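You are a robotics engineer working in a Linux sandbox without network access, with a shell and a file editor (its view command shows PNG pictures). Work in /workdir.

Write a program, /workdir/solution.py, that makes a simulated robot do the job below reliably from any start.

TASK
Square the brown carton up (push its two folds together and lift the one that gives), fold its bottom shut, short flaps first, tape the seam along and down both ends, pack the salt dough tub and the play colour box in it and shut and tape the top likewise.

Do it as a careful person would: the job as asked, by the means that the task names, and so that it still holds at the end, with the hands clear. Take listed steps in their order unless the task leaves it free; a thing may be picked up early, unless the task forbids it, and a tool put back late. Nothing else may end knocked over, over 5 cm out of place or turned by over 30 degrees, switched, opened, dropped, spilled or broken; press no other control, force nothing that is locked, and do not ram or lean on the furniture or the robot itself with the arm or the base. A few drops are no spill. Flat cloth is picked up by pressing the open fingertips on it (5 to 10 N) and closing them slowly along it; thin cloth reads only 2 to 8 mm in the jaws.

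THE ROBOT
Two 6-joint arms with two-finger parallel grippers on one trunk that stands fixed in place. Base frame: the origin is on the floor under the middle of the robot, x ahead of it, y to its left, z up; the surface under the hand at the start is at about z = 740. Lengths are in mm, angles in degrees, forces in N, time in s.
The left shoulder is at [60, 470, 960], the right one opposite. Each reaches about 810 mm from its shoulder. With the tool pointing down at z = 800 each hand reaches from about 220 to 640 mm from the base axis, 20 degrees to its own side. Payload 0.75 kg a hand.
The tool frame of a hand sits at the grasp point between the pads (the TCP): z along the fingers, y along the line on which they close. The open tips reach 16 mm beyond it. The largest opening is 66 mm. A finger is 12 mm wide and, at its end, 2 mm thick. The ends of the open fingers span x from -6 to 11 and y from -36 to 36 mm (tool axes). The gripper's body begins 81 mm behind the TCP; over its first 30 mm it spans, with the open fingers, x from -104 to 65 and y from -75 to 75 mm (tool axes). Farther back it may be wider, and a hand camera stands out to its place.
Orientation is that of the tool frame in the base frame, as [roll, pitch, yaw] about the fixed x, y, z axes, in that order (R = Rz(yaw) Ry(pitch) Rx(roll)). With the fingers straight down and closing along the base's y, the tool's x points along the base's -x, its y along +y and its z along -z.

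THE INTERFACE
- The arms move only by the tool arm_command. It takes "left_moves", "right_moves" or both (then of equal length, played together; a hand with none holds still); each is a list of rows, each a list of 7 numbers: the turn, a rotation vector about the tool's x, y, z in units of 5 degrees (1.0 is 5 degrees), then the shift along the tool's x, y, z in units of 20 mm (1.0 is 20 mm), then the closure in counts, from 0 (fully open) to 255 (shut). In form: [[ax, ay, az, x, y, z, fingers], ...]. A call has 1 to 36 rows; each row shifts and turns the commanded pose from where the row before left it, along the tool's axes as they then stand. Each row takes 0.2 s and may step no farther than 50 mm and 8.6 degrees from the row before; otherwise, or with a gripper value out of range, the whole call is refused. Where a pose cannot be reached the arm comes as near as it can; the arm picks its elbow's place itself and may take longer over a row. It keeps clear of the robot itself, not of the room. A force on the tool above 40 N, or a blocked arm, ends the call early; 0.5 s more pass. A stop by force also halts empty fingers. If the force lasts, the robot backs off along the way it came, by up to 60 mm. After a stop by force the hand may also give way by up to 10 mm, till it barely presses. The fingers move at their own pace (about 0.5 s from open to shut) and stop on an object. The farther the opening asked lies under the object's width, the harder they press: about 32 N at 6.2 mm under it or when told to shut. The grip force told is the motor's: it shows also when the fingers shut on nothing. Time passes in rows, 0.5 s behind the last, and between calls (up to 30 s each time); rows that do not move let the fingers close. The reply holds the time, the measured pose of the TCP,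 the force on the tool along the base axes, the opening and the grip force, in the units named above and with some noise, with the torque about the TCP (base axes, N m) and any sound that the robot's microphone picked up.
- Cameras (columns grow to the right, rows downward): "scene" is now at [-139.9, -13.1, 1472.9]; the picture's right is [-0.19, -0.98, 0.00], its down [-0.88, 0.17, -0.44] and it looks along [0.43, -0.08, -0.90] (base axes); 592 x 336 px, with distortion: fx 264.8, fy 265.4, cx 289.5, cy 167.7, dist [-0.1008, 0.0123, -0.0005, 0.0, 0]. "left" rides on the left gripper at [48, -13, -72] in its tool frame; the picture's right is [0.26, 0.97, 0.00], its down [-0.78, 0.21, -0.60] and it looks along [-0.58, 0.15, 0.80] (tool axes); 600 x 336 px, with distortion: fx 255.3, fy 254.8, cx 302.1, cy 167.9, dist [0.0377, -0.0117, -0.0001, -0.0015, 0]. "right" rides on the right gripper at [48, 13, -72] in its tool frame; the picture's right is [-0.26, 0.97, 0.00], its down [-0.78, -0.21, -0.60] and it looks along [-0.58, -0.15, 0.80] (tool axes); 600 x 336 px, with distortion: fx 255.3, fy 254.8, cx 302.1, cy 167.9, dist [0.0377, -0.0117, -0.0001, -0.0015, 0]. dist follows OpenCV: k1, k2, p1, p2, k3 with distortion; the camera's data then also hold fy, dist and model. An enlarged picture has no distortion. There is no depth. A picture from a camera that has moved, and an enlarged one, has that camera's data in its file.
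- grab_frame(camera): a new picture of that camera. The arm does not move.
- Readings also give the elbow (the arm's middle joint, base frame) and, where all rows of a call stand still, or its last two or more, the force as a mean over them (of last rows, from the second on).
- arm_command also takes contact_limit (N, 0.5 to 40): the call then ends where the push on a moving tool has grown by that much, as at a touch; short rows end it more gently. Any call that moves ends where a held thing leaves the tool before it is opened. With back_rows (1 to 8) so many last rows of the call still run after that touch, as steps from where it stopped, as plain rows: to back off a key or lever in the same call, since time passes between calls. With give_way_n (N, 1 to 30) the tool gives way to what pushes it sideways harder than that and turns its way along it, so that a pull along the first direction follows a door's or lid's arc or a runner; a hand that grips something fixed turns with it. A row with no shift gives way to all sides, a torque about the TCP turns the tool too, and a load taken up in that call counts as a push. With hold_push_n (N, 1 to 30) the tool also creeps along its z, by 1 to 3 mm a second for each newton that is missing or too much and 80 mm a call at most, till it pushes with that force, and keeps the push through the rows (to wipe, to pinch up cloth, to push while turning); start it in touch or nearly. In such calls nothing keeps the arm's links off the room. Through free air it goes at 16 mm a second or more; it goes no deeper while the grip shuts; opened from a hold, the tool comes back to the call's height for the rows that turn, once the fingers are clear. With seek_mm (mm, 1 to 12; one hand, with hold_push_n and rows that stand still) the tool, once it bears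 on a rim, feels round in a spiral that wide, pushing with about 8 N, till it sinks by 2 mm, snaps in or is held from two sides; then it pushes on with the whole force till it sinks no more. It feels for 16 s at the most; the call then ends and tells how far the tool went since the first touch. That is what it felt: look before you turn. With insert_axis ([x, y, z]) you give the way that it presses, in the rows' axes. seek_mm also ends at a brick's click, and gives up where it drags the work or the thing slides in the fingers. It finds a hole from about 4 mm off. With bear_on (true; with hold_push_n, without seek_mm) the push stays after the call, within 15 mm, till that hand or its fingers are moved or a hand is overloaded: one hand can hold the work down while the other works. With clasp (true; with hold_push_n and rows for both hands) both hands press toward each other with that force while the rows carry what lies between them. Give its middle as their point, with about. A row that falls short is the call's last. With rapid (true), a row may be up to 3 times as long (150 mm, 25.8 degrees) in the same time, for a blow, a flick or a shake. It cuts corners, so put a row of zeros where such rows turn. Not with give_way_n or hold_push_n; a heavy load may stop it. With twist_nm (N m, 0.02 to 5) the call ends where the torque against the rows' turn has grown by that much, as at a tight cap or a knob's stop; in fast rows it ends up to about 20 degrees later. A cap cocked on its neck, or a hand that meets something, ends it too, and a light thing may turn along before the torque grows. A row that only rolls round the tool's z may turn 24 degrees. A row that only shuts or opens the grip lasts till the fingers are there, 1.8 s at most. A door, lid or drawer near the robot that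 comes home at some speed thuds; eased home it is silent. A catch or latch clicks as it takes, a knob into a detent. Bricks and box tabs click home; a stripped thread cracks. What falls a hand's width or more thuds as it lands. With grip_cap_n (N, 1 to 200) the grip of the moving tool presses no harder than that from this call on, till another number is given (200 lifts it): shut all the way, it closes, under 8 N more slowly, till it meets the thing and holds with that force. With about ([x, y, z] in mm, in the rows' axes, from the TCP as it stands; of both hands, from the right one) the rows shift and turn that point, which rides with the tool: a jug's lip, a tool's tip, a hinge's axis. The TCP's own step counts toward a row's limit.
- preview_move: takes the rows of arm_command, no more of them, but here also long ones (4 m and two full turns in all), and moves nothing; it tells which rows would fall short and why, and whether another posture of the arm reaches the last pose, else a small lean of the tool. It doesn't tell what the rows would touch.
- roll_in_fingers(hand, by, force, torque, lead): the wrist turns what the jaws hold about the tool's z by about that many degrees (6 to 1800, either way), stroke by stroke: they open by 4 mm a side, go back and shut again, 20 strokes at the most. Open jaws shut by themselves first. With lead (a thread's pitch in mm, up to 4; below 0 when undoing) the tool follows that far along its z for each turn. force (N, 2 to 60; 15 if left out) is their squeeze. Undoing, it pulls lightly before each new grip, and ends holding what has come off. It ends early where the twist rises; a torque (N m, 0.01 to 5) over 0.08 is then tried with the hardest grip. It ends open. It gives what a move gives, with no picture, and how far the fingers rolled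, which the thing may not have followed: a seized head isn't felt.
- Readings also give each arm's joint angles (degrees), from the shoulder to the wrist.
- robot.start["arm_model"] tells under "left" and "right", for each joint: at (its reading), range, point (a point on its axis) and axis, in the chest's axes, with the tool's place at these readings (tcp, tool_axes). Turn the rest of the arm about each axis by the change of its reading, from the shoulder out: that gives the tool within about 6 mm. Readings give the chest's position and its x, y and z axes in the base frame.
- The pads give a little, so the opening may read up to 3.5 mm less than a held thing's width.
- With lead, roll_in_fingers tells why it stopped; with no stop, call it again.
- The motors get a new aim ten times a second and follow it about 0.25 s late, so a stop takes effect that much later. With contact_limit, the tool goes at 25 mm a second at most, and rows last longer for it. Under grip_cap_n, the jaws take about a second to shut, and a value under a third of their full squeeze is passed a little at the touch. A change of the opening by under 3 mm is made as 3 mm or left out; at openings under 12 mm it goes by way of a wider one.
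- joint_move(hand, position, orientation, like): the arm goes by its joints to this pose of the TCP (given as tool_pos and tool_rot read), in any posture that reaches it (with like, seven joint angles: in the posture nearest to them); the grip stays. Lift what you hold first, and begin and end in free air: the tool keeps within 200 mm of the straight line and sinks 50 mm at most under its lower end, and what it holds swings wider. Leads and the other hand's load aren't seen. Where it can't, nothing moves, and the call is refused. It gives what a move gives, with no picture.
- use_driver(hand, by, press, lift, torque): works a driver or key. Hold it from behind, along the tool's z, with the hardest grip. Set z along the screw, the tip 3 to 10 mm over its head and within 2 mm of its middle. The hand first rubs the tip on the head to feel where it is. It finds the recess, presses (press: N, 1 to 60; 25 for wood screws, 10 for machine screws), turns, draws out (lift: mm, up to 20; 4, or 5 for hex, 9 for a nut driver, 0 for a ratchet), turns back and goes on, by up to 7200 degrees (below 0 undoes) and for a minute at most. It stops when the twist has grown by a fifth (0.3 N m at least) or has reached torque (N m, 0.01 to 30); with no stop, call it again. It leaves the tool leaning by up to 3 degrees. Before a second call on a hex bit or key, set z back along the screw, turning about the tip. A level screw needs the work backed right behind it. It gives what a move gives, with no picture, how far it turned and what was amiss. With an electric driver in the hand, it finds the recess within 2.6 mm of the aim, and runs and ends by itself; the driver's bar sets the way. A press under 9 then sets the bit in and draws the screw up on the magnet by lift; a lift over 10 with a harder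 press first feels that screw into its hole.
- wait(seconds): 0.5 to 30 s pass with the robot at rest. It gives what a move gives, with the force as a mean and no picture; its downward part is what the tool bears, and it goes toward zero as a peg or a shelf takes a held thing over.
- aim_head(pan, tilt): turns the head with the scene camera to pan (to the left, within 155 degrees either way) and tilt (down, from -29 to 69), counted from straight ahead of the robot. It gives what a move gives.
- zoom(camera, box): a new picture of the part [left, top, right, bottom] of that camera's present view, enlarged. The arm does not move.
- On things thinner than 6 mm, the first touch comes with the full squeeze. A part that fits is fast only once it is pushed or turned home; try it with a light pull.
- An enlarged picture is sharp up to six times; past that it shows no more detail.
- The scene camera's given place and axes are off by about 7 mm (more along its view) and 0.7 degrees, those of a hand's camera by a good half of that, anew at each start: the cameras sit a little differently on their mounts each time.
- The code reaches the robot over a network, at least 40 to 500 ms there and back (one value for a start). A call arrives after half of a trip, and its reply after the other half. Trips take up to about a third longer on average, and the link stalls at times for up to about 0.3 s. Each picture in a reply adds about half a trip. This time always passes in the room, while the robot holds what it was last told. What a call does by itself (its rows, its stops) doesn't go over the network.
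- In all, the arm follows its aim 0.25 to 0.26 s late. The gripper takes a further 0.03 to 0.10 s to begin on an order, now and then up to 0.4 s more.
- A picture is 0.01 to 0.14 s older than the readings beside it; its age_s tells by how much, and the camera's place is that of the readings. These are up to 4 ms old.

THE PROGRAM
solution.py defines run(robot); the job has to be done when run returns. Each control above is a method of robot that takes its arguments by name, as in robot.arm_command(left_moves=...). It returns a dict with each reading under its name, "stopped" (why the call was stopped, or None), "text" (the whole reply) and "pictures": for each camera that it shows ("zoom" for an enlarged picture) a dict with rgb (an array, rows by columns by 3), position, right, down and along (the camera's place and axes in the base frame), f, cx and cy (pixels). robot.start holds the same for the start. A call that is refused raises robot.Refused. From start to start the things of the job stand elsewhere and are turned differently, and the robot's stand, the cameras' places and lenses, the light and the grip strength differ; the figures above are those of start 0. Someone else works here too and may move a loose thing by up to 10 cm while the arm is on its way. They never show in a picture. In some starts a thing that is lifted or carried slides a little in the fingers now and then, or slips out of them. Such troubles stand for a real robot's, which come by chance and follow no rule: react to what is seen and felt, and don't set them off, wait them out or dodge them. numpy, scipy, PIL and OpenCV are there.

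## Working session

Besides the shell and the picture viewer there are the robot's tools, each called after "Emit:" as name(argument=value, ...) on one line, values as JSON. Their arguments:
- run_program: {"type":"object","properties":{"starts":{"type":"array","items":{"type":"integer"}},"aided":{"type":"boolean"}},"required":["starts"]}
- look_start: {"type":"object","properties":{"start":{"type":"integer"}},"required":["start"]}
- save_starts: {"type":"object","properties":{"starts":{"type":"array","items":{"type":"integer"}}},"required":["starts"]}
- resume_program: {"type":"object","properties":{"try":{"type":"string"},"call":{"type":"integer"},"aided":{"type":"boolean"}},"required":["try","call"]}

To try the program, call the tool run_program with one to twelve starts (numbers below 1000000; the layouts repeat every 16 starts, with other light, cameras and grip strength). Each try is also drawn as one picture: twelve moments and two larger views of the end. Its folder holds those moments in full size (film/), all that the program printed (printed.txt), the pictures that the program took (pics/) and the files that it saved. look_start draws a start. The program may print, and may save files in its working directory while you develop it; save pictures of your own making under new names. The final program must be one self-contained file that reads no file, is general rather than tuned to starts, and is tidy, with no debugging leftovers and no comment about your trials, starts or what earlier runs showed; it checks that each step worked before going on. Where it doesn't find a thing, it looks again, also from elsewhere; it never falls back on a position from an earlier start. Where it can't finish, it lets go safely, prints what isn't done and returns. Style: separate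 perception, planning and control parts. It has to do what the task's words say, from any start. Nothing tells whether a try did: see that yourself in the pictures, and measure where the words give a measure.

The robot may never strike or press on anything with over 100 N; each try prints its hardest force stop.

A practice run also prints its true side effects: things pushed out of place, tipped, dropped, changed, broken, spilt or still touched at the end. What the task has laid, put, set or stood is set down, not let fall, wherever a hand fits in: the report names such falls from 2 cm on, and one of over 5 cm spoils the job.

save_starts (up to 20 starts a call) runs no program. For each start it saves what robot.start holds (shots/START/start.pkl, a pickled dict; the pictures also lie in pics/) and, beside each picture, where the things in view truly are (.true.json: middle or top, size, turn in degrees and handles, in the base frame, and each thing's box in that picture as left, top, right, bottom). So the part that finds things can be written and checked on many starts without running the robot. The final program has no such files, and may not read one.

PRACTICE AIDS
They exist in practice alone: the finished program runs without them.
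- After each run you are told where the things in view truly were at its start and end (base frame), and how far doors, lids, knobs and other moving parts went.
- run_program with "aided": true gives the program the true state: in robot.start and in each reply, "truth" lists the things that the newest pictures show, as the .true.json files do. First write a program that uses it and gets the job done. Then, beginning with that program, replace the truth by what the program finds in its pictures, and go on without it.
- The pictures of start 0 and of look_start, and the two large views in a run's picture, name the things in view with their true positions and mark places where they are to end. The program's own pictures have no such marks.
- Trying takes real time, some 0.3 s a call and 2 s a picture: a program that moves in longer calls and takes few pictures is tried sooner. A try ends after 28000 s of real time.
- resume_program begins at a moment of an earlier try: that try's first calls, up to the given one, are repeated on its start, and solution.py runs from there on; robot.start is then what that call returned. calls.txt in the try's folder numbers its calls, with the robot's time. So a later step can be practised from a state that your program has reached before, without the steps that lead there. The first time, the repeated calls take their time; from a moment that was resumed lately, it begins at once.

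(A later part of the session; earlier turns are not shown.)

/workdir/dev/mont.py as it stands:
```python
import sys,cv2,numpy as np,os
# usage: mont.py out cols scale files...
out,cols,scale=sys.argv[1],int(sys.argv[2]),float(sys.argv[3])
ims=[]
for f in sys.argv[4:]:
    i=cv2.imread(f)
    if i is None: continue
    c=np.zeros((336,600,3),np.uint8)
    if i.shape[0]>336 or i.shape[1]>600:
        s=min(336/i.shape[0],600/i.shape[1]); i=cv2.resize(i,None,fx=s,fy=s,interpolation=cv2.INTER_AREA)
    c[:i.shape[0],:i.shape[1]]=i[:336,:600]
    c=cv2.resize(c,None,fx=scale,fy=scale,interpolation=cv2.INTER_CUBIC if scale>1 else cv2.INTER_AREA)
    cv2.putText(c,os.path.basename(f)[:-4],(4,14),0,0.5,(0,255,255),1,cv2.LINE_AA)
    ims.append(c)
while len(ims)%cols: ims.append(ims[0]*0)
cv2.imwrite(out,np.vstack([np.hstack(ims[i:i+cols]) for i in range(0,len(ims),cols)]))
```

```bash
cd /workdir && cat src/g_plan.py
```

```text
# ======================================================================== planning

PLATFORM_EDGE, PLATFORM_TOP = 176.0, 833.0
LEAFLET_SLOPE, CLUTTER_TOP = 0.51, TABLE + 78
HOVER = 85 * Z
REST = {'left': at((330, 340, 990), DOWN), 'right': at((330, -400, 990), DOWN)}
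ASIDE = vec(-25, -25, 110, 0, 90, -25)
VIEWPOINTS = np.array([[58, 36, 53, -15, 72, 104], [82, 14, 98, -47, 54, 130], [82, 27, 110, -108, 77, -96],
                       [80, 2, 123, -72, 74, -7], [53, 31, 50, -18, 98, 13], [21, -12, 127, 55, 46, -30],
                       [25, 7, 133, 115, 46, -23], [33, 7, 125, 98, 25, -59]], float)


def posture(hand, q):
    """The tool's pose at joint angles given for the right arm, mirrored for the left."""
    return forward(hand, q * MIRROR[hand])[0]


def stance(yaw, tilt):
    """Fingers down, closing across the direction yaw, their tips ahead of the wrist along it by tilt."""
    return about_z(yaw) @ about_y(-tilt) @ DOWN


def hand_corners(opening):
    """The corners of the gripper's rail, of its two cameras and of the fingers' bulges, in the tool frame."""
    half = opening / 2 + 23
    return np.vstack([block((-28, -76, -100), (25, 76, -69)), block((-110, -25, -132), (-62, 25, -97)),
                      block((38, -25, -90), (62, 25, -68)), block((-18, -half, -29), (18, half, -20))])


def rim(solids):
    """Points all round the footprint of some solids."""
    hull = cv2.convexHull(np.vstack(solids)[:, :2].astype(np.float32))[:, 0].astype(float)
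    return np.vstack([np.linspace(a, b, int(np.linalg.norm(b - a) / 12) + 1, endpoint=False)
                      for a, b in zip(hull, np.roll(hull, 1, axis=0))])


class Room:
    """The free space over the table, with some of the job's things, and perhaps the open carton, standing on it."""

    def __init__(self, table_map, places, carton=None):
        self.map, self.edge, self.carton = table_map, table_map.edge, carton
        solids = [solid for thing, place in places.items() for solid in placed(place, thing.body)]
        taken = table_map.taken.copy()
        for solid in solids + ([] if carton is None else placed(carton, [block(-HALF_SIZE, HALF_SIZE)])):
            cv2.fillConvexPoly(taken, cv2.convexHull(table_map.cells(solid)[:, ::-1].astype(np.int32)), 1)
        self.distance = table_map.CELL * (cv2.distanceTransform(1 - taken, cv2.DIST_L2, 5)
                                          - cv2.distanceTransform(taken, cv2.DIST_L2, 5))

    def gap(self, points):
        """How far points on the table lie from what stands there."""
        cells = self.map.cells(points)
        return self.distance[cells[..., 0], cells[..., 1]]

    def clearance(self, points):
        """How near the nearest of these points in the air comes to the table, the platform, a leaflet or a thing."""
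        x, _, z = points.T
        leaflet = self.map.back_line[self.map.cells(points)[:, 1]] + LEAFLET_SLOPE * (z - TABLE) - x
        gaps = [z - TABLE, np.maximum(x - PLATFORM_EDGE, z - PLATFORM_TOP), leaflet, np.maximum(self.gap(points), z - CLUTTER_TOP)]
        if self.carton is not None:
            beside = (abs((points - self.carton.p) @ self.carton.R) - HALF_SIZE)[:, :2].max(1)
            gaps.append(np.maximum(beside, z - TABLE - LID - RIM) - 8)
        return np.min(gaps)

    def ease(self, hand, poses, opening=66):
        """How comfortably a hand takes these poses; below zero it cannot."""
        margins = [25.0]
        for pose in poses:
            margins += [1.5 * (joint_margin(hand, pose) - 6), self.clearance(placed(pose, [hand_corners(opening)])[0])]
        return min(margins)


class Bite:
    """Where the fingertips take the tub or the box: how far ahead of its middle, how high, and at which tilts."""

    def __init__(self, ahead, height, tilts):
        self.ahead, self.height, self.tilts = ahead, height, tilts

    def grip(self, place, yaw, tilt):
        return at(place.p + about_z(yaw) @ vec(self.ahead, 0, self.height), stance(yaw, tilt))

    def at_tilt(self, tilt):
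        return Bite(self.ahead, self.height, [tilt])


PARKING = {TUB: Bite(0, 42, (0, 20, -20, 35)), BOX: Bite(0, 27, (0, 20, -20, 35))}
PACKING = {TUB: Bite(0, 44, [20]), BOX: Bite(20, 34, [22])}


def grips(thing, place, bite):
    """The tool poses that take the tub or the box from above."""
    yaws = range(0, 360, 20) if thing is TUB else heading(place) + vec(0, 180)
    return [(tilt, bite.grip(place, yaw, tilt)) for tilt in bite.tilts for yaw in yaws]


def best_grip(room, hand, thing, place, bite):
    """The ease, tilt and tool pose of the best grip of this hand on a thing."""
    def merit(grip):
        tilt, pose = grip
        ease = room.ease(hand, [pose, pose + HOVER])
        return ease - 0.2 * abs(tilt) - (0.03 * abs(inverse(hand, pose)[5]) if ease > 0 else 0)
    tilt, pose = max(grips(thing, place, bite), key=merit)
    return room.ease(hand, [pose, pose + HOVER]), tilt, pose


def stowing(carton, thing):
    """The left hand's pose that sets the tub or the box on the carton's floor; it leans the tub, to keep clear of the flaps."""
    along, across, yaw, lean = (58, -20, 18, 16) if thing is TUB else (-10, -12, 0, 0)
    place, bite = carton * upright(along, across, yaw, 2 * BOARD - LID), PACKING[thing]
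    return bite.grip(place, heading(place) - 90, bite.tilts[0]).turned(place.R @ Y * -lean, place(-TUB_RADIUS, 0, 0))


class Stations:
    """Where the carton is squared up, where it is folded and taped, and where it is packed."""

    def __init__(self, room, gun):
        beside_gun = np.vstack(placed(gun, GUN.body))[:, 1].max() + 310
        y = np.clip(beside_gun, -80, 15)
        self.squaring = upright(min(400, room.map.back(y - 240, y + 100) - 135), y)
        self.taping = upright(min(max(350, room.edge + 88), room.map.back(-250, 0) - 172), -115, 135)
        self.packing = upright(min(self.taping.p[0] - 5, room.map.back(-70, 130) - 168), 30, 90)

    def spare(self, points):
        """How far points on the table lie from where the carton and the hands will work."""
        x, y = np.moveaxis(points[..., :2] - self.squaring.p[:2], -1, 0)
        return np.minimum.reduce([y - 185, np.maximum(y - 255, abs(x) - 30),
                                  np.maximum(y - 215, np.maximum(-x, x - 110)), points[..., 1] - self.packing.p[1] - 120])


def parking_margin(room, stations, thing, place):
    outline = rim(placed(place, thing.body))
    return min(room.gap(outline).min() - 8, stations.spare(outline).min(), outline[:, 0].min() - room.edge - 4)


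def spots(room, stations, thing, place, midway=False):
    """Places to set a thing down, the best first: out of the way, or midway within both hands' reach."""
    grid = np.stack(np.meshgrid(np.arange(240, 560, 10.0), np.arange(-60, 370, 10.0)), -1).reshape(-1, 2)
    ranked = []
    for yaw in ([0] if thing is TUB else [0, 45, 90, 135]):
        outline = grid[:, None] + rim(placed(upright(0, 0, yaw), thing.body))
        margin = np.minimum(room.gap(outline).min(1) - 8, outline[..., 0].min(1) - room.edge - 4)
        if midway:
            merit = np.minimum(margin, 15) - 0.15 * np.hypot(grid[:, 0] - 300, 2 * grid[:, 1])
        else:
            merit = (np.minimum(np.minimum(margin, stations.spare(outline).min(1)), 20)
                     - 0.02 * np.linalg.norm(grid - place.p[:2], axis=1) - 0.04 * abs(grid[:, 0] - 350))
        ranked += [(merit[i], *grid[i], yaw) for i in np.flatnonzero(margin > 0)]
    return [upright(*entry[1:]) for entry in sorted(ranked, reverse=True)[:60]]


def carrying_height(room, thing, start, end):
    """Just off the table where the way is free, else over all that stands on it."""
    way = np.linspace(start.p, end.p, 30)
    reach = np.linalg.norm(rim(thing.body), axis=1).max()
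    return 18.0 if room.gap(way).min() > reach + 12 else CLUTTER_TOP - TABLE + 10


def sliding_route(room, start, goal):
    """Poses of the flat carton on its way to a goal, each nudged clear of what stands near."""
    centre = FLAT_CARTON.anchor * (1, 1, 0)
    turning = wrap(heading(goal) - heading(start))
    count = int(max(np.linalg.norm(goal(centre) - start(centre)) / 25, abs(turning) / 6)) + 2
    nudges = np.array([(dx, dy, 0) for dx, dy in product(range(-60, 61, 6), repeat=2)], float)
    route, last = [], np.zeros(3)
    for share in np.arange(1, count + 1) / count:
        pose = at(start(centre) + (goal(centre) - start(centre)) * share, start.R @ about_z(turning * share), centre)
        gaps = room.gap(rim(placed(pose, FLAT_CARTON.body)) + nudges[:, None, :2]).min(1)
        merit = np.minimum(gaps, 14) - 0.1 * np.linalg.norm(nudges, axis=1) - 0.1 * np.linalg.norm(nudges - last, axis=1)
        last = nudges[np.argmax(merit)]
        route.append(pose + last)
    return route + [goal]


def sliding_grips(room, route):
    """The hands' poses on the flat carton, in its frame, that serve along a whole route: both hands', or the right one's."""
    def best(hand, y, yaws):
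        def ease(grip):
            return room.ease(hand, [pose * grip + lift for pose in route[::2] + route[-1:] for lift in (0 * Z, 50 * Z)])
        grip = max((at((0, y, 9), stance(yaw, tilt)) for yaw in yaws for tilt in (0, 15, 28, 40)),
                   key=lambda grip: ease(grip) - 20 * grip.R[2, 2])
        return grip if ease(grip) > 0 else None
    both = {'left': best('left', 50, range(-105, -10, 15)), 'right': best('right', -190, range(15, 110, 15))}
    if all(both.values()):
        return both
    alone = best('right', -70, range(-20, 100, 15))
    if alone is None:
        raise Failed('the flat carton lies out of reach')
    return {'right': alone}


def raised(angle):
    """How the top of the lying carton has moved, in its frame, when the side walls stand at angle."""
    return WIDTH * vec(0, -cosd(angle), sind(angle))


def fold_prop(place, y, z, angle):
    """The shut left hand at the lying carton's left fold, leaning away from walls that stand at angle."""
    return at(place(0, y, z), place.R @ turn((-np.interp(angle, (30, 75), (36, 45)), 0, 0)) @ DOWN)


def fold_lifter(place, angle, height, out, rise):
    """The open right hand with its outer fingertip at the right fold, which it meets at height while that lies flat."""
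    below = np.interp(angle, (15, 45), (BOARD + raised(2)[2] - height, 5))
    point = vec(0, -LENGTH / 2 - 1 - 2.5 * sind(angle) - out, BOARD - below + rise) + raised(angle)
    return at(place(point), place.R @ turn((12, 0, 0)) @ stance(0, np.interp(angle, (30, 80), (0, 20))), OUTER)


def top_presser(place, angle, rise):
    """The open right hand with its inner fingertip on top of the lying carton."""
    yaw, lean, pitch = (np.interp(angle, (87, 100, 125), values) for values in ((0, 0, 30), (3, -6, -6), (20, 25, 35)))
    R = place.R @ about_z(yaw) @ turn((lean, 0, 0)) @ stance(0, pitch)
    return at(place(vec(-6, -38, 2 * BOARD + rise) + raised(angle)), R, INNER)


def flap_pinch():
    """The right hand's pose on the long flap at -y of the standing carton, in the carton's frame."""
    return at((-15, -WIDTH / 2 - BOARD / 2, HEIGHT / 2 + 39), about_y(-25) @ DOWN)


def as_standing(place):
    """The frame that the squared, lying carton has when it stands, its end toward the robot being the upper one."""
    return place * Pose((0, 0, WIDTH / 2 + BOARD), np.column_stack([Y, -Z, -X]))


def raising_route(place, goal):
    """Poses of the carton as it is turned up about its far edge and drawn in toward a goal."""
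    lying, edge = as_standing(place), place(RIM, 0, 0)
    route = [lying.turned(place.R @ Y * angle, edge) + place.R @ vec(-back, -0.9 * angle, 3 + 0.1 * angle)
             for angle, back in ((15, 30), (30, 77), (50, 150), (70, 192), (90, 235))]
    return route + [goal + 12 * Z]


def leaning(carton, along, across, closing):
    """Fingers down with the wrist leaning toward the carton's +x by along and its +y by across; closing is in its axes."""
    return carton.R @ frame(-vec(np.tan(np.radians(along)), np.tan(np.radians(across)), 1), closing)


def short_flap(side, angle, reach, across):
    """Where a fingertip bears on the short flap at the carton's +x or -x end, and the way that it pushes."""
    normal = vec(side * cosd(angle), 0, sind(angle))
    hinge = vec(side * LENGTH / 2, across, HEIGHT / 2 - 3)
    return hinge + reach * vec(-side * sind(angle), 0, cosd(angle)) + (4.2 + 0.8 * cosd(angle)) * normal, -normal


def long_flap(side, angle, reach, along):
    """Where a fingertip bears on the long flap at the carton's +y or -y side, and the way that it pushes."""
    normal = vec(0, side * cosd(angle), sind(angle))
    hinge = vec(along, side * WIDTH / 2, HEIGHT / 2 + 1)
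    return hinge + reach * vec(0, -side * sind(angle), cosd(angle)) + 5.5 * normal, -normal


def flap_holder(carton, angle, reach):
    """The open left hand with its outer finger on the long flap at -y; once that is shut, the inner one is on the other."""
    return at(carton(long_flap(-1, angle, reach, 66)[0]), leaning(carton, 30, 0, -Y), INNER * (0, 1, 1))


GUN_HANG, GUN_TURNING = 43, vec(400, -420, 1040)


def gun_grip(place, zero):
    """The right hand's pose on the lying gun's handle, as square to it as the wrist's range allows."""
    poses = [at(place(GUN_HANDLE + GUN_MIDDLE * Z), place.R @ about_z(180 + off) @ DOWN)
             for off in sorted(range(-16, 17), key=abs)]
    for pose in poses:
        joints = [inverse('right', pose + lift) for lift in (0 * Z, HOVER)]
        if all(q is not None and abs(q[5] - zero[5]) < JOINT_HIGH[5] - 3 and abs(q[5]) < 178 for q in joints):
            return pose
    raise Failed('the tape gun lies out of reach')


def gun_hold(hang):
    """The tool's pose in the gun's frame when the gun hangs down from the fingers by this angle."""
    return at(GUN_HANDLE, about_y(-hang) @ about_z(180) @ DOWN)


def gun_raised(grip, angle, held=GUN_HANDLE):
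    """The hand's pose when it has raised the gun's handle by angle, the gun's toe staying on the table."""
    lying = grip * gun_hold(0).inverse()
    return at(lying.turned(lying.R @ Y * angle, lying(GUN_TOE))(held), grip.R)


def gun_shown(carton):
    """The hand's pose that shows the hanging gun to the head, turned the way that it will tape."""
    return at(GUN_TURNING, about_z(heading(carton) - 90) @ DOWN)


def gun_turning(start, end):
    """Poses between two with the fingers down, the wrist turning the way round that its range allows."""
    first, last = (inverse('right', pose) for pose in (start, end))
    return [at(start(TIP) + (end(TIP) - start(TIP)) * share, forward('right', first + (last - first) * share)[0].R)
            for share in np.linspace(0, 1, 7)[1:]]


def taping_gun(carton, along, height, lean):
    """The gun's pose with its roller over the seam, its handle leaning ahead by lean."""
    return at(carton(along, 0, height), carton.R @ about_y(lean) @ np.column_stack([-Z, -X, Y]), ROLLER)


def seam_holder(carton):
    """The shut left hand on the taped seam, behind the gun."""
    return at(carton(-42, -10, LID), leaning(carton, 36, -29, (-0.6, -0.8, 0)))


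WRIST = np.vstack([block((-35, -35, z), (35, 35, z + 25)) for z in (-240, -190, -140)])
BARE, SHALLOW, CONTENTS = 30.0, 80.0, 42.0


class Clasp:
    """How both hands hold the carton by its end walls: the point midway between them, their tilt, roll, opening and force."""

    def __init__(self, middle, tilt=26.0, roll=0.0, opening=66.0, force=8.0):
        self.middle, self.tilt, self.roll, self.opening, self.force = middle, tilt, roll, opening, force

    def pose(self, hand, out=0.0):
        """The hand with its fingertips on its end wall, or that far out from it."""
        side = 1 if hand == 'left' else -1
        R = about_y(side * self.tilt) @ about_z(90 + side * (90 + self.roll)) @ DOWN
        tips = block((-3.5, -self.opening / 2 - 2, 0), (8.5, self.opening / 2 + 2, 0)) @ R.T
        return self.middle * at(side * (HALF_SIZE[0] + out - (side * (tips - 2.5 * R[:, 0]))[:, 0].min()) * X, R, TIP + 2.5 * X)


def between(corners, step, spin):
    """Poses through some corners, no farther apart than a step and a spin."""
    poses = corners[:1]
    for one, other in zip(corners, corners[1:]):
        count = np.ceil(max(np.linalg.norm(other.p - one.p) / step, np.linalg.norm(rotvec(one.R.T @ other.R)) / spin))
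        poses += [one.toward(other, share) for share in np.arange(1, count + 1) / max(count, 1)]
    return poses


def shifting_route(carton, station, height, pivot):
    """Clasps at a height that slide the carton to a station: only along its length, and turning about its weight's place."""
    corners = [Pose(carton(pivot, 0, height + 4), carton.R)]
    goal = Pose((*station(pivot, 0, 0)[:2], corners[0].p[2]), station.R)
    aside = goal.inverse()(corners[0].p)[1]
    if abs(aside) > 12 and abs(wrap(heading(carton) - heading(goal))) < 20:
        corners.append(Pose(corners[0].p, about_z(100 if heading(goal) > 112 else 120)))
    crossing = sind(heading(corners[-1]) - heading(goal))
    if abs(crossing) > 0.25:
        corners.append(corners[-1] - corners[-1].R @ X * aside / crossing)
    corners += [Pose(corners[-1].p, goal.R), goal]
    return [Clasp(place - place.R @ X * pivot) for place in between(corners, 25, 9)]


def flipping_route(carton, height):
    """Clasps that lift the carton off its head, turn it over about its long axis at a height, and stand it on its bottom."""
    clasp = lambda z, tilt, roll: Clasp(Pose((*carton.p[:2], TABLE + z), carton.R), tilt, roll, opening=14, force=12)
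    return ([clasp(RIM - BARE + rise, SHALLOW, 90) for rise in (0, 14)] + [clasp(height - 10, 86, 90)]
            + [clasp(height, 90, roll) for roll in np.linspace(90, 270, 7)]
            + [clasp(height - 15, 85, 270)] + [clasp(LID + BARE + rise, SHALLOW, 270) for rise in (18, 6, -3)])


def flipping_ease(room, carton, height):
    """How far the hands stay from everything, and from their joints' limits, while they turn the carton over."""
    poses = [(hand, clasp.pose(hand, out)) for clasp in flipping_route(carton, height) for hand in HANDS for out in (0, 25)]
    return min(min(room.ease(hand, [pose], 14), room.clearance(placed(pose, [WRIST])[0])) for hand, pose in poses)


def flipping_place(room, packing):
    """Where, and how high, the carton is best turned over: low, and near the packing station."""
    options = [(packing - shift * Y, height) for shift in range(0, 161, 16) for height in (140, 170, 200)]
    return max(options, key=lambda option: min(flipping_ease(room, *option), 14) + 0.03 * option[0].p[1] - 0.05 * option[1])
```

```bash
cd /workdir && cat src/b_control.py dev/x_full.py dev/b.sh dev/l.sh dev/m.sh dev/hooks.py
```

```text
# ======================================================================== control

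OPEN, SHUT = 0, 255
RESTING_FORCE, SINKING_FORCE = vec(0, 0, -1.7), 4.5


def closure(opening):
    return int(SHUT * (1 - opening / 66))


class Arm:
    """What the program knows of one arm: its aim, its command and the play in its joints."""

    def __init__(self, hand, reading):
        self.hand, self.zero = hand, np.zeros(6)
        self.read(reading)
        self.closure, self.push = OPEN if self.opening > 60 else SHUT, np.zeros(3)
        self.rebase()

    def read(self, reading):
        get = lambda name: np.array(reading[f'{self.hand}_{name}'], float)
        told = Pose(get('tool_pos'), Rotation.from_euler('xyz', get('tool_rot'), degrees=True).as_matrix())
        self.force, self.opening = get('wrist_force'), float(get('opening'))
        self.q = get('joint angles')[[0, 1, 3, 4, 5, 6]] * MIRROR[self.hand] + self.zero
        self.pose = forward(self.hand, self.q)[0] * self.told(self.q).inverse() * told

    def told(self, q):
        """The pose that the motors tell, and must be told, when the joints truly stand at q."""
        return forward(self.hand, q - self.zero)[0]

    def felt_command(self):
        """Where the command must stand, to judge by the measured pose and the motors' force."""
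        q = self.measured_joints()
        return self.told(q + yielding(self.hand, q, RESTING_FORCE - self.force)[0])

    def measured_joints(self):
        q = inverse(self.hand, self.pose, self.q)
        return self.q if q is None else q

    def rebase(self, command=None):
        """Aim at the measured pose, after the robot has set its command by itself."""
        self.aim, self.q_aim, self.trim = self.pose, self.measured_joints(), np.zeros(6)
        self.command, self.unsure = command or self.felt_command(), command is None
        lead, friction = yielding(self.hand, self.q_aim, self.push)
        q = inverse(self.hand, self.command, self.q_aim)
        self.play = np.zeros(6) if q is None else np.clip(wrap(q + self.zero - self.q_aim - lead) / friction, -1, 1)

    def row_to(self, aim):
        """One row that brings the tool to aim, allowing for load and friction in the joints."""
        q = inverse(self.hand, aim, self.q_aim)
        if q is None:
            raise Failed(f'the {self.hand} hand cannot reach {aim.p.round()}')
        self.play = np.clip(self.play + wrap(q - self.q_aim) / 0.15, -1, 1)
        self.aim, self.q_aim = aim, q
        lead, friction = yielding(self.hand, q, self.push)
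        return self.row(self.told(q + lead + friction * self.play + self.trim))

    def row(self, command):
        """The row that takes the command there, or as far that way as a row may go."""
        step = self.command.inverse() * command
        shift, spin = step.p, rotvec(step.R)
        shift = shift * min(1, 49.5 / max(np.linalg.norm(shift), 1e-9))
        spin = spin * min(1, 8.5 / max(np.linalg.norm(spin), 1e-9))
        self.command = self.command * Pose(shift, turn(spin))
        return [*map(float, spin / 5), *map(float, shift / 20), int(self.closure)]

    def point(self, local=TIP):
        return self.pose(local)


class Rig:
    """The robot's two arms and its cameras."""

    def __init__(self, robot):
        self.robot = robot
        self.arms = {hand: Arm(hand, robot.start) for hand in HANDS}
        self.left, self.right = self.arms['left'], self.arms['right']
        self.reply = self.readings = robot.start
        self.heard = ''

    def call(self, name, **arguments):
        self.reply = getattr(self.robot, name)(**arguments)
        self.heard += self.reply['text'].partition('heard:')[2].partition('\n')[0]
        if 'left_tool_pos' in self.reply:
            self.readings = self.reply
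            for arm in self.arms.values():
                arm.read(self.reply)
        return self.reply

    def set_zeros(self, calibration):
        for hand, arm in self.arms.items():
            arm.zero = calibration.joints(hand)
            arm.read(self.readings)
            arm.rebase(arm.command)

    def swing(self, arm, pose):
        """Go to a pose by the joints, through free air."""
        q = inverse(arm.hand, pose)
        if q is None:
            raise Failed(f'the {arm.hand} hand cannot reach {pose.p.round()}')
        command = arm.told(q + yielding(arm.hand, q, arm.push)[0])
        self.call('joint_move', hand=arm.hand, position=command.p.tolist(),
                  orientation=Rotation.from_matrix(command.R).as_euler('xyz', degrees=True).tolist(),
                  like=np.insert(q * MIRROR[arm.hand], 2, 0).tolist())
        if self.reply['stopped']:
            self.recover(arm)
            raise Stopped('a swing was stopped')
        arm.rebase(command)

    def move(self, paths, step=30.0, spin=6.0, ease=True, **options):
        """Lead one arm or both through lists of poses, in step with each other."""
        paths = {arm: [path] if isinstance(path, Pose) else list(path) for arm, path in paths.items()}
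        legs = max(len(path) for path in paths.values())
        last = {arm: arm.aim for arm in paths}
        moments = []
        for leg in range(legs):
            goal = {arm: path[min(leg, len(path) - 1)] for arm, path in paths.items()}
            length = max(max(np.linalg.norm(goal[arm].p - last[arm].p) / step,
                             np.linalg.norm(rotvec(last[arm].R.T @ goal[arm].R)) / spin) for arm in paths)
            count = max(1, int(np.ceil(length - 1e-6)))
            shares = list(np.arange(1, count + 1) / count)
            if ease and leg == legs - 1 and length * step / count > 12:
                shares.insert(-1, 1 - 0.2 / count)
            moments += [{arm: last[arm].toward(goal[arm], share) for arm in paths} for share in shares]
            last = goal
        for first in range(0, len(moments), 36):
            self.play(moments[first:first + 36], **options)

    def travel(self, goals, **options):
        """Go straight to far poses, each wrist turning the way round that its joints allow."""
        paths = {}
        for arm, goal in goals.items():
            q = inverse(arm.hand, goal)
            if q is None:
                raise Failed(f'the {arm.hand} hand cannot reach {goal.p.round()}')
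            paths[arm] = [at(arm.aim(TIP) + (goal(TIP) - arm.aim(TIP)) * share,
                             forward(arm.hand, arm.q_aim + (q - arm.q_aim) * share)[0].R) for share in (1 / 3, 2 / 3, 1)]
        self.move(paths, **options)

    def play(self, moments, **options):
        """Send one call's worth of aims."""
        rows = {f'{arm.hand}_moves': [arm.row_to(moment[arm]) for moment in moments] for arm in moments[0]}
        reply = self.call('arm_command', **rows, **options)
        if reply['stopped']:
            self.recover(*moments[0])
            raise Stopped(reply['stopped'])
        for arm in moments[0]:
            if f'{arm.hand} hand out of reach' in reply['text']:
                arm.rebase()

    def recover(self, *moved):
        """Take up the commands again after a stop. A hand that was only holding something down presses again."""
        others_reset = "row's line" not in self.reply['stopped']
        for arm in self.arms.values():
            aim = arm.aim
            if arm in moved or others_reset:
                arm.rebase()
            if arm not in moved and others_reset and arm.push.any():
                self.call('arm_command', **{f'{arm.hand}_moves': [arm.row_to(aim) for _ in range(2)]})

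    def resync(self, arm):
        """In free air, tell the arm its command anew if a stop has left that uncertain."""
        if arm.unsure:
            self.swing(arm, arm.aim)

    def settle(self, *arms, within=1.5, tries=3):
        """Trim the joints till the tool rests where it is aimed."""
        for _ in range(tries):
            off = [arm for arm in arms if np.linalg.norm(arm.point() - arm.aim(TIP)) > within]
            if not off:
                break
            for arm in off:
                error = wrap(arm.q_aim - arm.measured_joints())
                wrong = np.abs(error) > 0.07
                back = wrong & (error * arm.play < 0)
                arm.trim += np.where(wrong, error, 0)
                arm.play = np.where(back, np.sign(error) * 0.7, arm.play)
            self.play([{arm: arm.aim for arm in off}])

    def grip(self, arm, closure, **options):
        arm.closure = closure
        self.call('arm_command', **{f'{arm.hand}_moves': [[0, 0, 0, 0, 0, 0, int(closure)]]}, **options)
        return arm.opening

    def press(self, arm, push):
        """Stand still and exert this force."""
        arm.push = np.array(push, float)
        self.move({arm: [arm.aim, arm.aim]})

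    def touch(self, arm, depth, force=3.5):
        """Sink straight down, by depth at the most, till the tool meets something. True if it did."""
        friction_to_come = max(0.0, SINKING_FORCE - arm.push[2] - arm.force[2])
        rows = [arm.row(arm.command - 4 * Z) for _ in range(int(np.ceil(depth / 4)))]
        stopped = self.call('arm_command', **{f'{arm.hand}_moves': rows}, contact_limit=force + friction_to_come)['stopped']
        if not stopped:
            arm.rebase(arm.command)
        elif "row's line" in stopped:
            arm.rebase(arm.command + (arm.felt_command().p - arm.command.p) * Z)
        else:
            arm.rebase()
        arm.unsure = True
        return bool(stopped)
def brief():
    b=truebox(); return (str(b[1].round().astype(int)) if b else '')+' '+' '.join(''.join(w[0] for w in n.split()[2:])+'=%.0f'%t['now'] for n,t in sorted(TRUTH.items()) if 'now' in t and 'carton' in n and abs(t['now'])>2.5 and abs(t['now']-90)>3)+' t%d'%TRUTH['brown carton']['tilt']
def carton(tag=''):
    if tag and 'brown carton' in TRUTH: log('   T',tag,brief())
def wrap_m(cls,name,after=None,before=None):
    f=getattr(cls,name)
    def g(self,*a,**k):
        before and before(self,*a,**k)
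        r=f(self,*a,**k); after and after(self,r,*a,**k); return r
    setattr(cls,name,g)
def _zoomed(name,after):
    f=getattr(Eyes,name)
    def g(self,*a,**k):
        z=self.zoom; got=[]
        self.zoom=lambda *aa:(got.append(z(*aa)),got[-1])[1]
        try: r=f(self,*a,**k)
        finally: del self.zoom
        keep(name,got[0].rgb[:,:,::-1]); _pk.dump(_pack((got[0],self.tints,a,dict(TRUTH),r),set()),open(f"{D['calls']:04d}_{name}.pkl",'wb')); after(r,*a,**k); return r
    setattr(Eyes,name,g)
_zoomed('taped',lambda r,*a,**k:(log('  ',D['calls'],'taped',r),carton('taped')))
def _in(r,thing,c):
    t=TRUTH.get(thing.name); log('  ',D['calls'],'inside',r,t and (true_box().inverse()(t['centre']),t['tilt']))
_zoomed('inside',_in)
wrap_m(Job,'back_off',before=lambda self,*a:(log('  ',D['calls'],'BACK OFF',repr(D.get('why'))[:110]),keep('backoff',self.eyes.view('scene').rgb[:,:,::-1]),carton('back')))
def _stop_init(self,*a): Exception.__init__(self,*a); D['why']=(_where(),a)
Stopped.__init__=_stop_init
wrap_m(Job,'fold_short_flaps',after=lambda self,r:(self.rig.call('wait',seconds=.5),carton('short')))
wrap_m(Job,'fold_long_flaps',after=lambda self,r:log('   held z',self.felt(self.left).inverse()(self.left.point())))
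wrap_m(Job,'survey',after=lambda self,r:log('stations',*[s.p[:2] for s in (self.stations.squaring,self.stations.taping,self.stations.packing)],'edge',self.map.edge))
#!/bin/bash
# build the debugging version: b.sh ["run-prefixes" ck|- -] [until]; an experiment(job) or extra hooks may be given in $X (a file)
cd /workdir; st=""; if [ -n "$1" ] && [ "$1" != - ]; then for p in $1; do for d in runs/$p*; do [ -f $d/ck_$2.txt ] || continue; read n s < $d/ck_$2.txt; st="$st $s"; echo -n "$(basename $d):$n  "; done; done; echo; fi
{ cat src/a_base.py src/d_things.py src/c_calibration.py src/e_sight.py $(ls src/f_*.py 2>/dev/null) src/g_plan.py src/b_control.py src/h_job.py dev/dbg2.py dev/hooks.py $X; echo "STATE='$st'.split()"; echo "UNTIL=${3:-None}"; } > solution.py; python3 -m pyflakes solution.py 2>/dev/null | grep -v "unable to detect\|redefinition\|imported but"; python3 -m py_compile solution.py
#!/bin/bash
# logs of the last call's runs; l.sh [grep-v pattern]
cd /workdir; n=$(ls runs|tail -1|cut -c1-3); for d in runs/${n}_*; do echo "# $d"; grep -v -E "${1:-^zzz}" $d/log.txt | cut -c1-170 | tail -${N:-150}; done
#!/bin/bash
# montage of the last call's runs: m.sh cols scale globs...
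cd /workdir; n=${R:-$(ls runs|tail -1|cut -c1-3)}; c=$1; s=$2; shift 2; python3 -c "import cv2,numpy as np; cv2.imwrite('view/m.png',np.zeros((8,8,3),'uint8'))"
f=$(for d in runs/${n}*; do for g in "$@"; do ls $d/$g.png 2>/dev/null; done | sort -u; done | tail -${K:-24}); [ -n "$f" ] && python3 dev/mont.py view/m.png $c $s $f; true

_fit=Eyes.fit
def _fit2(self,shape,starts,steps,*a,**k):
    z=self.zoom; got=[]
    self.zoom=lambda *aa:(got.append(z(*aa)),got[-1])[1]
    try: r=_fit(self,shape,starts,steps,*a,**k)
    finally: del self.zoom
    name=_sys._getframe(1).f_code.co_name
    _pk.dump(_pack((got[0],self.tints,self.backdrop,dict(TRUTH),r),set()),open(f"{D['calls']:04d}_{name}.pkl",'wb'))
    keep(name,draw(got[0],[] if r is None else shape(*r))); log(f"   {D['calls']} fit {name}",r,truebox()); carton()
    return r
Eyes.fit=_fit2
def truebox():
    if 'brown carton' not in TRUTH: return ''
    t=TRUTH['brown carton']
    if t['tilt']<45: return 'true',vec(*t['centre'][:2],wrap(t['yaw']+90,180))
    B=true_box(); return 'true',vec(*B.p,heading(B))
def true_box():
    T=lambda n:np.array(TRUTH['brown carton '+n]['centre'] if n else TRUTH['brown carton']['centre'])
    yaw=TRUTH['brown carton']['yaw']; a=vec(cosd(yaw),sind(yaw),0); a*=np.sign(a[1])
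    b=np.cross(Z,a); f=T('')
    ins=np.array([t['centre'] for n,t in TRUTH.items() if n.endswith(' wall')]).mean(0); side=np.sign((ins-f)@b)
    return Pose(f+side*b*71.75,np.column_stack([a,b,Z]))
TRACE=set(); FRAME=[None]
_play=Rig.play
def _play2(self,moments,**k):
    r=_play(self,moments,**k); w=_where()
    if w and w.split(':')[0] in TRACE:
        F=FRAME[0] or Pose(); s=f"{D['calls']} :{w.split(':')[1]}"
        for a in moments[0]: s+=f" {a.hand[0].upper()}{F.inverse()(a.point()).round().astype(int)} e{(F.R.T@(a.point()-a.aim(TIP))).round().astype(int)} F{(F.R.T@a.force).round().astype(int)}"
        if 'truth' in self.reply: s+=' '+brief()
        log(' '.join(s.split()).replace('[ ','['))
    return r
Rig.play=_play2
def brief():
    b=truebox(); return (str(b[1].round().astype(int)) if b else '')+' '+' '.join(''.join(w[0] for w in n.split()[2:])+'=%.0f'%t['now'] for n,t in sorted(TRUTH.items()) if 'now' in t and 'carton' in n and abs(t['now'])>2.5 and 'back wall' not in n and 'right wall' not in n)+(' tilt%d'%TRUTH['brown carton']['tilt'] if TRUTH['brown carton']['tilt'] not in(0,90) else '')
def true_gun(arm):
    g=TRUTH['red tape gun']; c=np.array(g['centre']); h=np.array(g['handles'][0])
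    best=None
    for s in (1,-1):
        y=arm.pose.R[:,1]*s; x=unit(c-h); x=unit(x-y*(x@y)); R0=np.column_stack([x,y,np.cross(x,y)])
        def res(w):
            R=turn(w)@R0
            return np.r_[R@vec(-93,-18,0)-(h-c),np.degrees(np.arccos(np.clip(R[2,2],-1,1)))-g['tilt'],(R[:,1]-y)*3]
        r=least_squares(res,np.zeros(3)+.01)
        if best is None or r.cost<best[0]: best=(r.cost,turn(r.x)@R0)
    return Pose(c,best[1])
def holdstr(H):
    z=H.R[:,2]; return f"tip{H(TIP).round()} beta {np.degrees(np.arctan2(z[0],-z[2])):.0f} play {np.degrees(np.arcsin(H.R[0,1])):.0f} twist {np.degrees(np.arcsin(H.R[2,1])):.0f}"
def gunlog(tag=''):
    arm=D['job'].right; G=true_gun(arm); log('   G',tag,holdstr(G.inverse()*arm.pose),'op',arm.opening,'q',arm.q.round()); return G
def dump(name,v):
    _pk.dump(_pack((v,D['job'].eyes.tints,D['job'].right.pose,dict(TRUTH),None),set()),open(f"{D['calls']:04d}_{name}.pkl",'wb'))
def _hg(r,view,table,tool,hold):
    keep('held',draw(view,placed(tool*(r or hold).inverse(),GUN_RED+GUN_ROLL+GUN_TAPE))); log('   held',r and holdstr(r))
    if 'red tape gun' in TRUTH: gunlog('true')
wrap_fn('held_gun',_hg)
ROLLPICS=[None]
_roll=Job.roll
def _roll2(self,a,z,l,fa=0,fd=0,**k):
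    r=_roll(self,a,z,l,fa,fd,**k); R=self.right; F=self.felt(R); heard='heard' in self.rig.reply['text'] and self.rig.reply['text'].split('heard')[1][2:6]
    if ROLLPICS[0] is not None:
        s=f"{D['calls']} aim{vec(a,z,l,fa,fd).round()} est{F.inverse()((R.pose*self.hold.inverse())(ROLLER)).round()} F{(F.R.T@R.force).round()} {heard or ''}"
        lvl=ROLLPICS[0](a,z,l)
        if lvl:
            if lvl>1: v=self.eyes.zoom([block(F(min(max(a,-70),70),0,50)-60,F(min(max(a,-70),70),0,50)+60)],0); keep('r',v.rgb[:,:,::-1])
            v=self.eyes.view('scene')
            if 'red tape gun' in TRUTH:
                G=true_gun(R); B=true_box(); s+=f" | true{B.inverse()(G(ROLLER)).round()} lean {np.degrees(np.arcsin(-G.R[:,0]@B.R[:,0])):.0f} side {np.degrees(np.arcsin(-G.R[:,0]@B.R[:,1])):.0f} box{(F.inverse()*B).p.round()} {heading(B):.0f}"
        log(' '.join(s.split()).replace('[ ','[').replace('.]',']').replace('. ',' '))
    return r
Job.roll=_roll2
```

```bash
cd /workdir && cat dev/dbg2.py; cat src/a_base.py | sed -n 1,174p; R=114 K=12 dev/m.sh 3 0.8 '*_taped'
```

```text
# ---- debugging layer (development only)
import pickle as _pk, base64 as _b64, zlib as _zl, time as _time, traceback as _tb, sys as _sys
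np.set_printoptions(precision=1,suppress=True,linewidth=200)
LOG=open('log.txt','w'); TRUTH={}; D=dict(calls=0,clock=0,n=0,job=None)
def log(*a): print(*a,file=LOG,flush=True)
_call=Rig.call
def _logged(self,name,**kw):
    D['calls']+=1
    r=_call(self,name,**kw); D['clock']=r.get('clock',D['clock'])
    for t in r.get('truth') or []: TRUTH[t['name']]=t
    tch=r.get('stopped') and "row's line" in r['stopped'] and any(_sys._getframe(k).f_code.co_name=='touch' for k in range(2,7))
    notes=[l[:130] for l in r['text'].split('\n') if l and not l.startswith(('left_','right_','clock','chest','head','right joints','left joints','stops so far')) and name not in('zoom','grab_frame') and not tch]
    if notes: log('   !',D['calls'],_where(),*notes)
    return r
Rig.call=_logged
def _where():
    f=_sys._getframe(1)
    while f and not(isinstance(f.f_locals.get('self'),Job) and not f.f_code.co_name.startswith(('_','<'))): f=f.f_back
    return f and f'{f.f_code.co_name}:{f.f_lineno}'
def show(arm,tag='',F=None,t=TIP):
    F=F or Pose()
    log(f"{D['calls']} {tag} {arm.hand[0]}",F.inverse()(arm.point(t)),'err',F.R.T@(arm.point(t)-arm.aim(t)),'F',F.R.T@arm.force,'op',arm.opening)
def carton(tag=''):
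    c=TRUTH.get('brown carton')
    log('   T',tag,c and (c['centre'],c['yaw'],c['tilt']),' '.join(''.join(w[0] for w in n.split()[2:])+'=%.0f'%t['now'] for n,t in sorted(TRUTH.items()) if 'now' in t and 'carton' in n and abs(t['now'])>.6 and 'back wall' not in n and 'right wall' not in n))
def draw(v,solids,img=None,col=(0,255,0)):
    img=v.rgb[:,:,::-1].copy() if img is None else img
    for s in solids: cv2.polylines(img,[cv2.convexHull((np.clip(v.project(s),-3e3,3e3)*16).round().astype(np.int32))],True,col,1,cv2.LINE_AA,4)
    return img
def keep(name,img):
    cv2.imwrite(f"{D['calls']:04d}_{name}.png",img)
def peek(name,P,r=170):
    """a debugging picture round a point"""
    v=D['job'].eyes.zoom([block(np.array(P)-r*.7,np.array(P)+r*.7)],0); keep(name,v.rgb[:,:,::-1]); carton(name); return v
def wrap_fn(name,after):
    f=globals()[name]
    def g(*a,**k):
        r=f(*a,**k); after(r,*a,**k); return r
    globals()[name]=g
def _located(r,thing,view,table,near=None):
    if r[0] is None: return log('   locate',thing.name,'none')
    if near is None and view.pose.p[2]>1400: return
    t=TRUTH.get('red tape gun' if thing is GUN else thing.name); e=''
    if t: e=vec(*(r[0].p[:2]-t['centre'][:2]),wrap(heading(r[0])-t['yaw']-90*(thing is FLAT_CARTON),thing.symmetry or 1e-3))
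    log(f"   {D['calls']} see {thing.name.split()[-1]} {'S' if view.pose.p[2]>1400 else 'H'}",vec(*r[0].p[:2],heading(r[0])),'' if r[1] else 'NO','err',e)
    keep(thing.name.split()[-1],draw(view,placed(r[0],thing.marks)))
wrap_fn('locate',_located)
def _pack(o,memo):
    if isinstance(o,Thing): return ('@thing',[k for k,v in globals().items() if v is o][0])
    if type(o).__name__ in globals() and type(o) is globals()[type(o).__name__] and hasattr(o,'__dict__') and type(o).__module__==Job.__module__:
        if id(o) in memo: return ('@ref',id(o))
        memo.add(id(o)); return ('@obj',type(o).__name__,id(o),{k:_pack(v,memo) for k,v in o.__dict__.items() if k not in('robot','reply','readings')})
    if isinstance(o,dict): return ('@dict',[(_pack(k,memo),_pack(v,memo)) for k,v in o.items()])
    if isinstance(o,(list,tuple)): return ('@seq',isinstance(o,list),[_pack(v,memo) for v in o])
    return ('@raw',o)
def _unpack(p,memo):
    if p[0]=='@thing': return globals()[p[1]]
    if p[0]=='@ref': return memo[p[1]]
    if p[0]=='@obj':
        o=memo[p[2]]=object.__new__(globals()[p[1]])
        for k,v in p[3].items(): setattr(o,k,_unpack(v,memo))
        return o
    if p[0]=='@dict': return {_unpack(k,memo):_unpack(v,memo) for k,v in p[1]}
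    if p[0]=='@seq': r=[_unpack(v,memo) for v in p[2]]; return r if p[1] else tuple(r)
    return p[1]
def checkpoint(name,index):
    D['job'].rig.call('wait',seconds=.5); D['job'].stamp=D['clock']
    open(f'ck_{name}.txt','w').write(f"{D['calls']} "+_b64.b64encode(_zl.compress(_pk.dumps((_pack(D['job'],set()),index,D['calls'],TRUTH)))).decode())
    log(f"== ck {name} call {D['calls']} t={D['clock']:.0f}")
def run(robot):
    index=0
    if STATE:
        S=[_pk.loads(_zl.decompress(_b64.b64decode(s))) for s in STATE]
        p,index,D['calls'],T=min(S,key=lambda s:abs(s[0][3].get('stamp',(0,0))[1]-robot.start.get('clock',0))); TRUTH.update(T)
        job=_unpack(p,{}); job.rig.robot=robot; job.rig.reply=job.rig.readings=robot.start
    else: job=Job(robot)
    D['job']=job
    for t in robot.start.get('truth') or []: TRUTH[t['name']]=t
    try:
        if 'experiment' in globals(): experiment(job)
        else:
            for i,(name,step) in list(enumerate(job.steps()))[index:UNTIL]:
                step(); checkpoint(str(i+1),i+1)
        log('DONE',D['clock'])
    except Exception as e:
        log('CRASH',repr(e)[:300],[(f.name,f.lineno) for f in _tb.extract_tb(e.__traceback__) if f.filename.endswith('solution.py')][1:])
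        try: keep('crash',job.eyes.view('scene').rgb[:,:,::-1]); carton('crash')
        except Exception: pass
"""Square up a flat carton, shut and tape its bottom, pack it, shut and tape its top."""
from copy import copy
from itertools import combinations, product

import cv2
import numpy as np
from scipy.optimize import least_squares, minimize
from scipy.sparse import coo_matrix
from scipy.sparse.csgraph import connected_components
from scipy.spatial.transform import Rotation

# ======================================================================== geometry

X, Y, Z = np.eye(3)
HANDS = ('left', 'right')


class Failed(Exception):
    """A step did not work and cannot be made good."""


class Stopped(Failed):
    """A move ended early: the hand met something, or lost what it held."""


def vec(*values):
    return np.array(values, float)


def unit(v):
    v = np.asarray(v, float)
    return v / np.linalg.norm(v)


def sind(a):
    return np.sin(np.radians(a))


def cosd(a):
    return np.cos(np.radians(a))


def wrap(angle, period=360.0):
    return (angle + period / 2) % period - period / 2


def turn(rotvec):
    """Rotation matrix of a rotation vector given in degrees."""
    return Rotation.from_rotvec(np.radians(np.asarray(rotvec, float))).as_matrix()


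def rotvec(R):
    return np.degrees(Rotation.from_matrix(R).as_rotvec())


def frame(z, y):
    """Orientation whose z axis is z and whose y axis is as near to y as can be."""
    z = unit(z)
    y = unit(np.asarray(y, float) - z * np.dot(y, z))
    return np.column_stack([np.cross(y, z), y, z])


class Pose:
    """A rigid placement: position p in mm and orientation R."""

    def __init__(self, p=(0, 0, 0), R=np.eye(3)):
        self.p, self.R = np.array(p, float), np.array(R, float)

    def __call__(self, *local):
        return self.p + self.R @ np.ravel(local)

    def __mul__(self, other):
        return Pose(self(other.p), self.R @ other.R)

    def __add__(self, shift):
        return Pose(self.p + np.asarray(shift, float), self.R)

    def __sub__(self, shift):
        return self + -np.asarray(shift, float)

    def inverse(self):
        return Pose(-self.R.T @ self.p, self.R.T)

    def turned(self, rotation, centre):
        R = turn(rotation)
        return Pose(centre + R @ (self.p - centre), R @ self.R)

    def toward(self, other, share):
        return Pose(self.p + (other.p - self.p) * share,
                    self.R @ turn(rotvec(self.R.T @ other.R) * share))


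DOWN = frame(-Z, Y)
TIP, OUTER, INNER = vec(0, 0, 16), vec(0, -33, 16), vec(8, 33, 16)


def at(point, R, local=TIP):
    """The tool pose that puts a point of the tool at a point of the room."""
    return Pose(np.asarray(point, float) - R @ np.asarray(local, float), R)


# ======================================================================== arm model

SHOULDER = {'left': vec(60, 470, 960), 'right': vec(60, -470, 960)}
UPPER_ARM, FOREARM, HAND, ELBOW_BEND = 305.9, 300.0, 199.7, 11.23
MIRROR = {'left': vec(-1, 1, 1, -1, 1, -1), 'right': np.ones(6)}
JOINT_LOW = vec(-175, -104, 2, -175, -105, -175)
JOINT_HIGH = vec(175, 70, 178, 175, 126, 175)
STIFFNESS = vec(85, 300, 250, 200, 200, 15) * np.pi / 180
PLAY_FIXED, PLAY_PER_LEVER = vec(0.32, 0.19, 0.55, 0.2, 0.15, 0.36), vec(0, 1.55, 0, 0, 0, 0)
SAG_PER_LEVER = vec(0, 3.05, 2.0, 4.8, 2.0, 0)
MASS_SHARES = np.array([[0, 0.35, 0, 0, 0, 0], [0, 0.25, 0.5, 0, 0, 0], [0, 0.4, 0.5, 1, 1, 0]])


def about_z(a):
    c, s = cosd(a), sind(a)
    return np.array([[c, -s, 0], [s, c, 0], [0, 0, 1]])


def about_y(a):
    c, s = cosd(a), sind(a)
    return np.array([[c, 0, s], [0, 1, 0], [-s, 0, c]])


def forward(hand, q):
    """Tool pose, joint axes and a point on each axis at the joint angles q."""
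    waist = about_z(q[0])
    upper = waist @ about_y(q[1])
    fore = upper @ about_y(q[2])
    rolled = fore @ about_z(q[3])
    pitched = rolled @ about_y(q[4])
    tool = pitched @ about_z(q[5])
    base = SHOULDER[hand]
    elbow = base + upper @ vec(sind(ELBOW_BEND), 0, cosd(ELBOW_BEND)) * UPPER_ARM
    wrist = elbow + fore[:, 2] * FOREARM
    axes = np.array([Z, waist[:, 1], waist[:, 1], fore[:, 2], rolled[:, 1], tool[:, 2]])
    return Pose(wrist + tool[:, 2] * HAND, tool), axes, np.array([base, base, elbow, wrist, wrist, wrist])


def inverse(hand, pose, near=None):
    """Joint angles for a tool pose, in the wrist posture nearest to near; None if out of reach."""
    w = pose.p - pose.R[:, 2] * HAND - SHOULDER[hand]
    cos_elbow = (w @ w - UPPER_ARM ** 2 - FOREARM ** 2) / (2 * UPPER_ARM * FOREARM)
    if abs(cos_elbow) > 1:
        return None
    elbow = np.degrees(np.arccos(cos_elbow))
    waist = np.degrees(np.arctan2(w[1], w[0]))
    shoulder = np.degrees(np.arctan2(np.hypot(w[0], w[1]), w[2])
                          - np.arctan2(FOREARM * sind(elbow), UPPER_ARM + FOREARM * cosd(elbow))) - ELBOW_BEND
    M = (about_z(waist) @ about_y(shoulder + elbow + ELBOW_BEND)).T @ pose.R
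    roll, pitch, spin = np.degrees([np.arctan2(M[1, 2], M[0, 2]), np.arccos(np.clip(M[2, 2], -1, 1)),
                                    np.arctan2(M[2, 1], -M[2, 0])])
    q = vec(waist, shoulder, elbow + ELBOW_BEND, roll, pitch, spin)
    if near is None:
        return q
    flipped = vec(*q[:3], wrap(roll + 180), -pitch, wrap(spin + 180))
    return min((q, flipped), key=lambda c: np.abs(wrap(c - near)).sum())


def joint_margin(hand, pose, near=None):
    """Degrees left to the nearest joint limit or to the stretched elbow; below zero if out of reach."""
    q = inverse(hand, pose, near)
    if q is None:
        return -99.0
    return min((q - JOINT_LOW).min(), (JOINT_HIGH - q).min(), q[2] - ELBOW_BEND - 8)


def yielding(hand, q, push):
    """How far each joint trails its command: by load when the tool exerts push, and by friction."""
    pose, axes, points = forward(hand, q)
    moment = lambda place, force: np.einsum('ij,ij->i', axes, np.cross((place - points) / 1000, force))
    masses = points[2], points[3], points[3] + pose.R[:, 2] * 100
    lever = sum(share * moment(place, -Z) for share, place in zip(MASS_SHARES, masses))
    return moment(pose.p, push) / STIFFNESS - SAG_PER_LEVER * lever, PLAY_FIXED + PLAY_PER_LEVER * np.abs(lever)
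```

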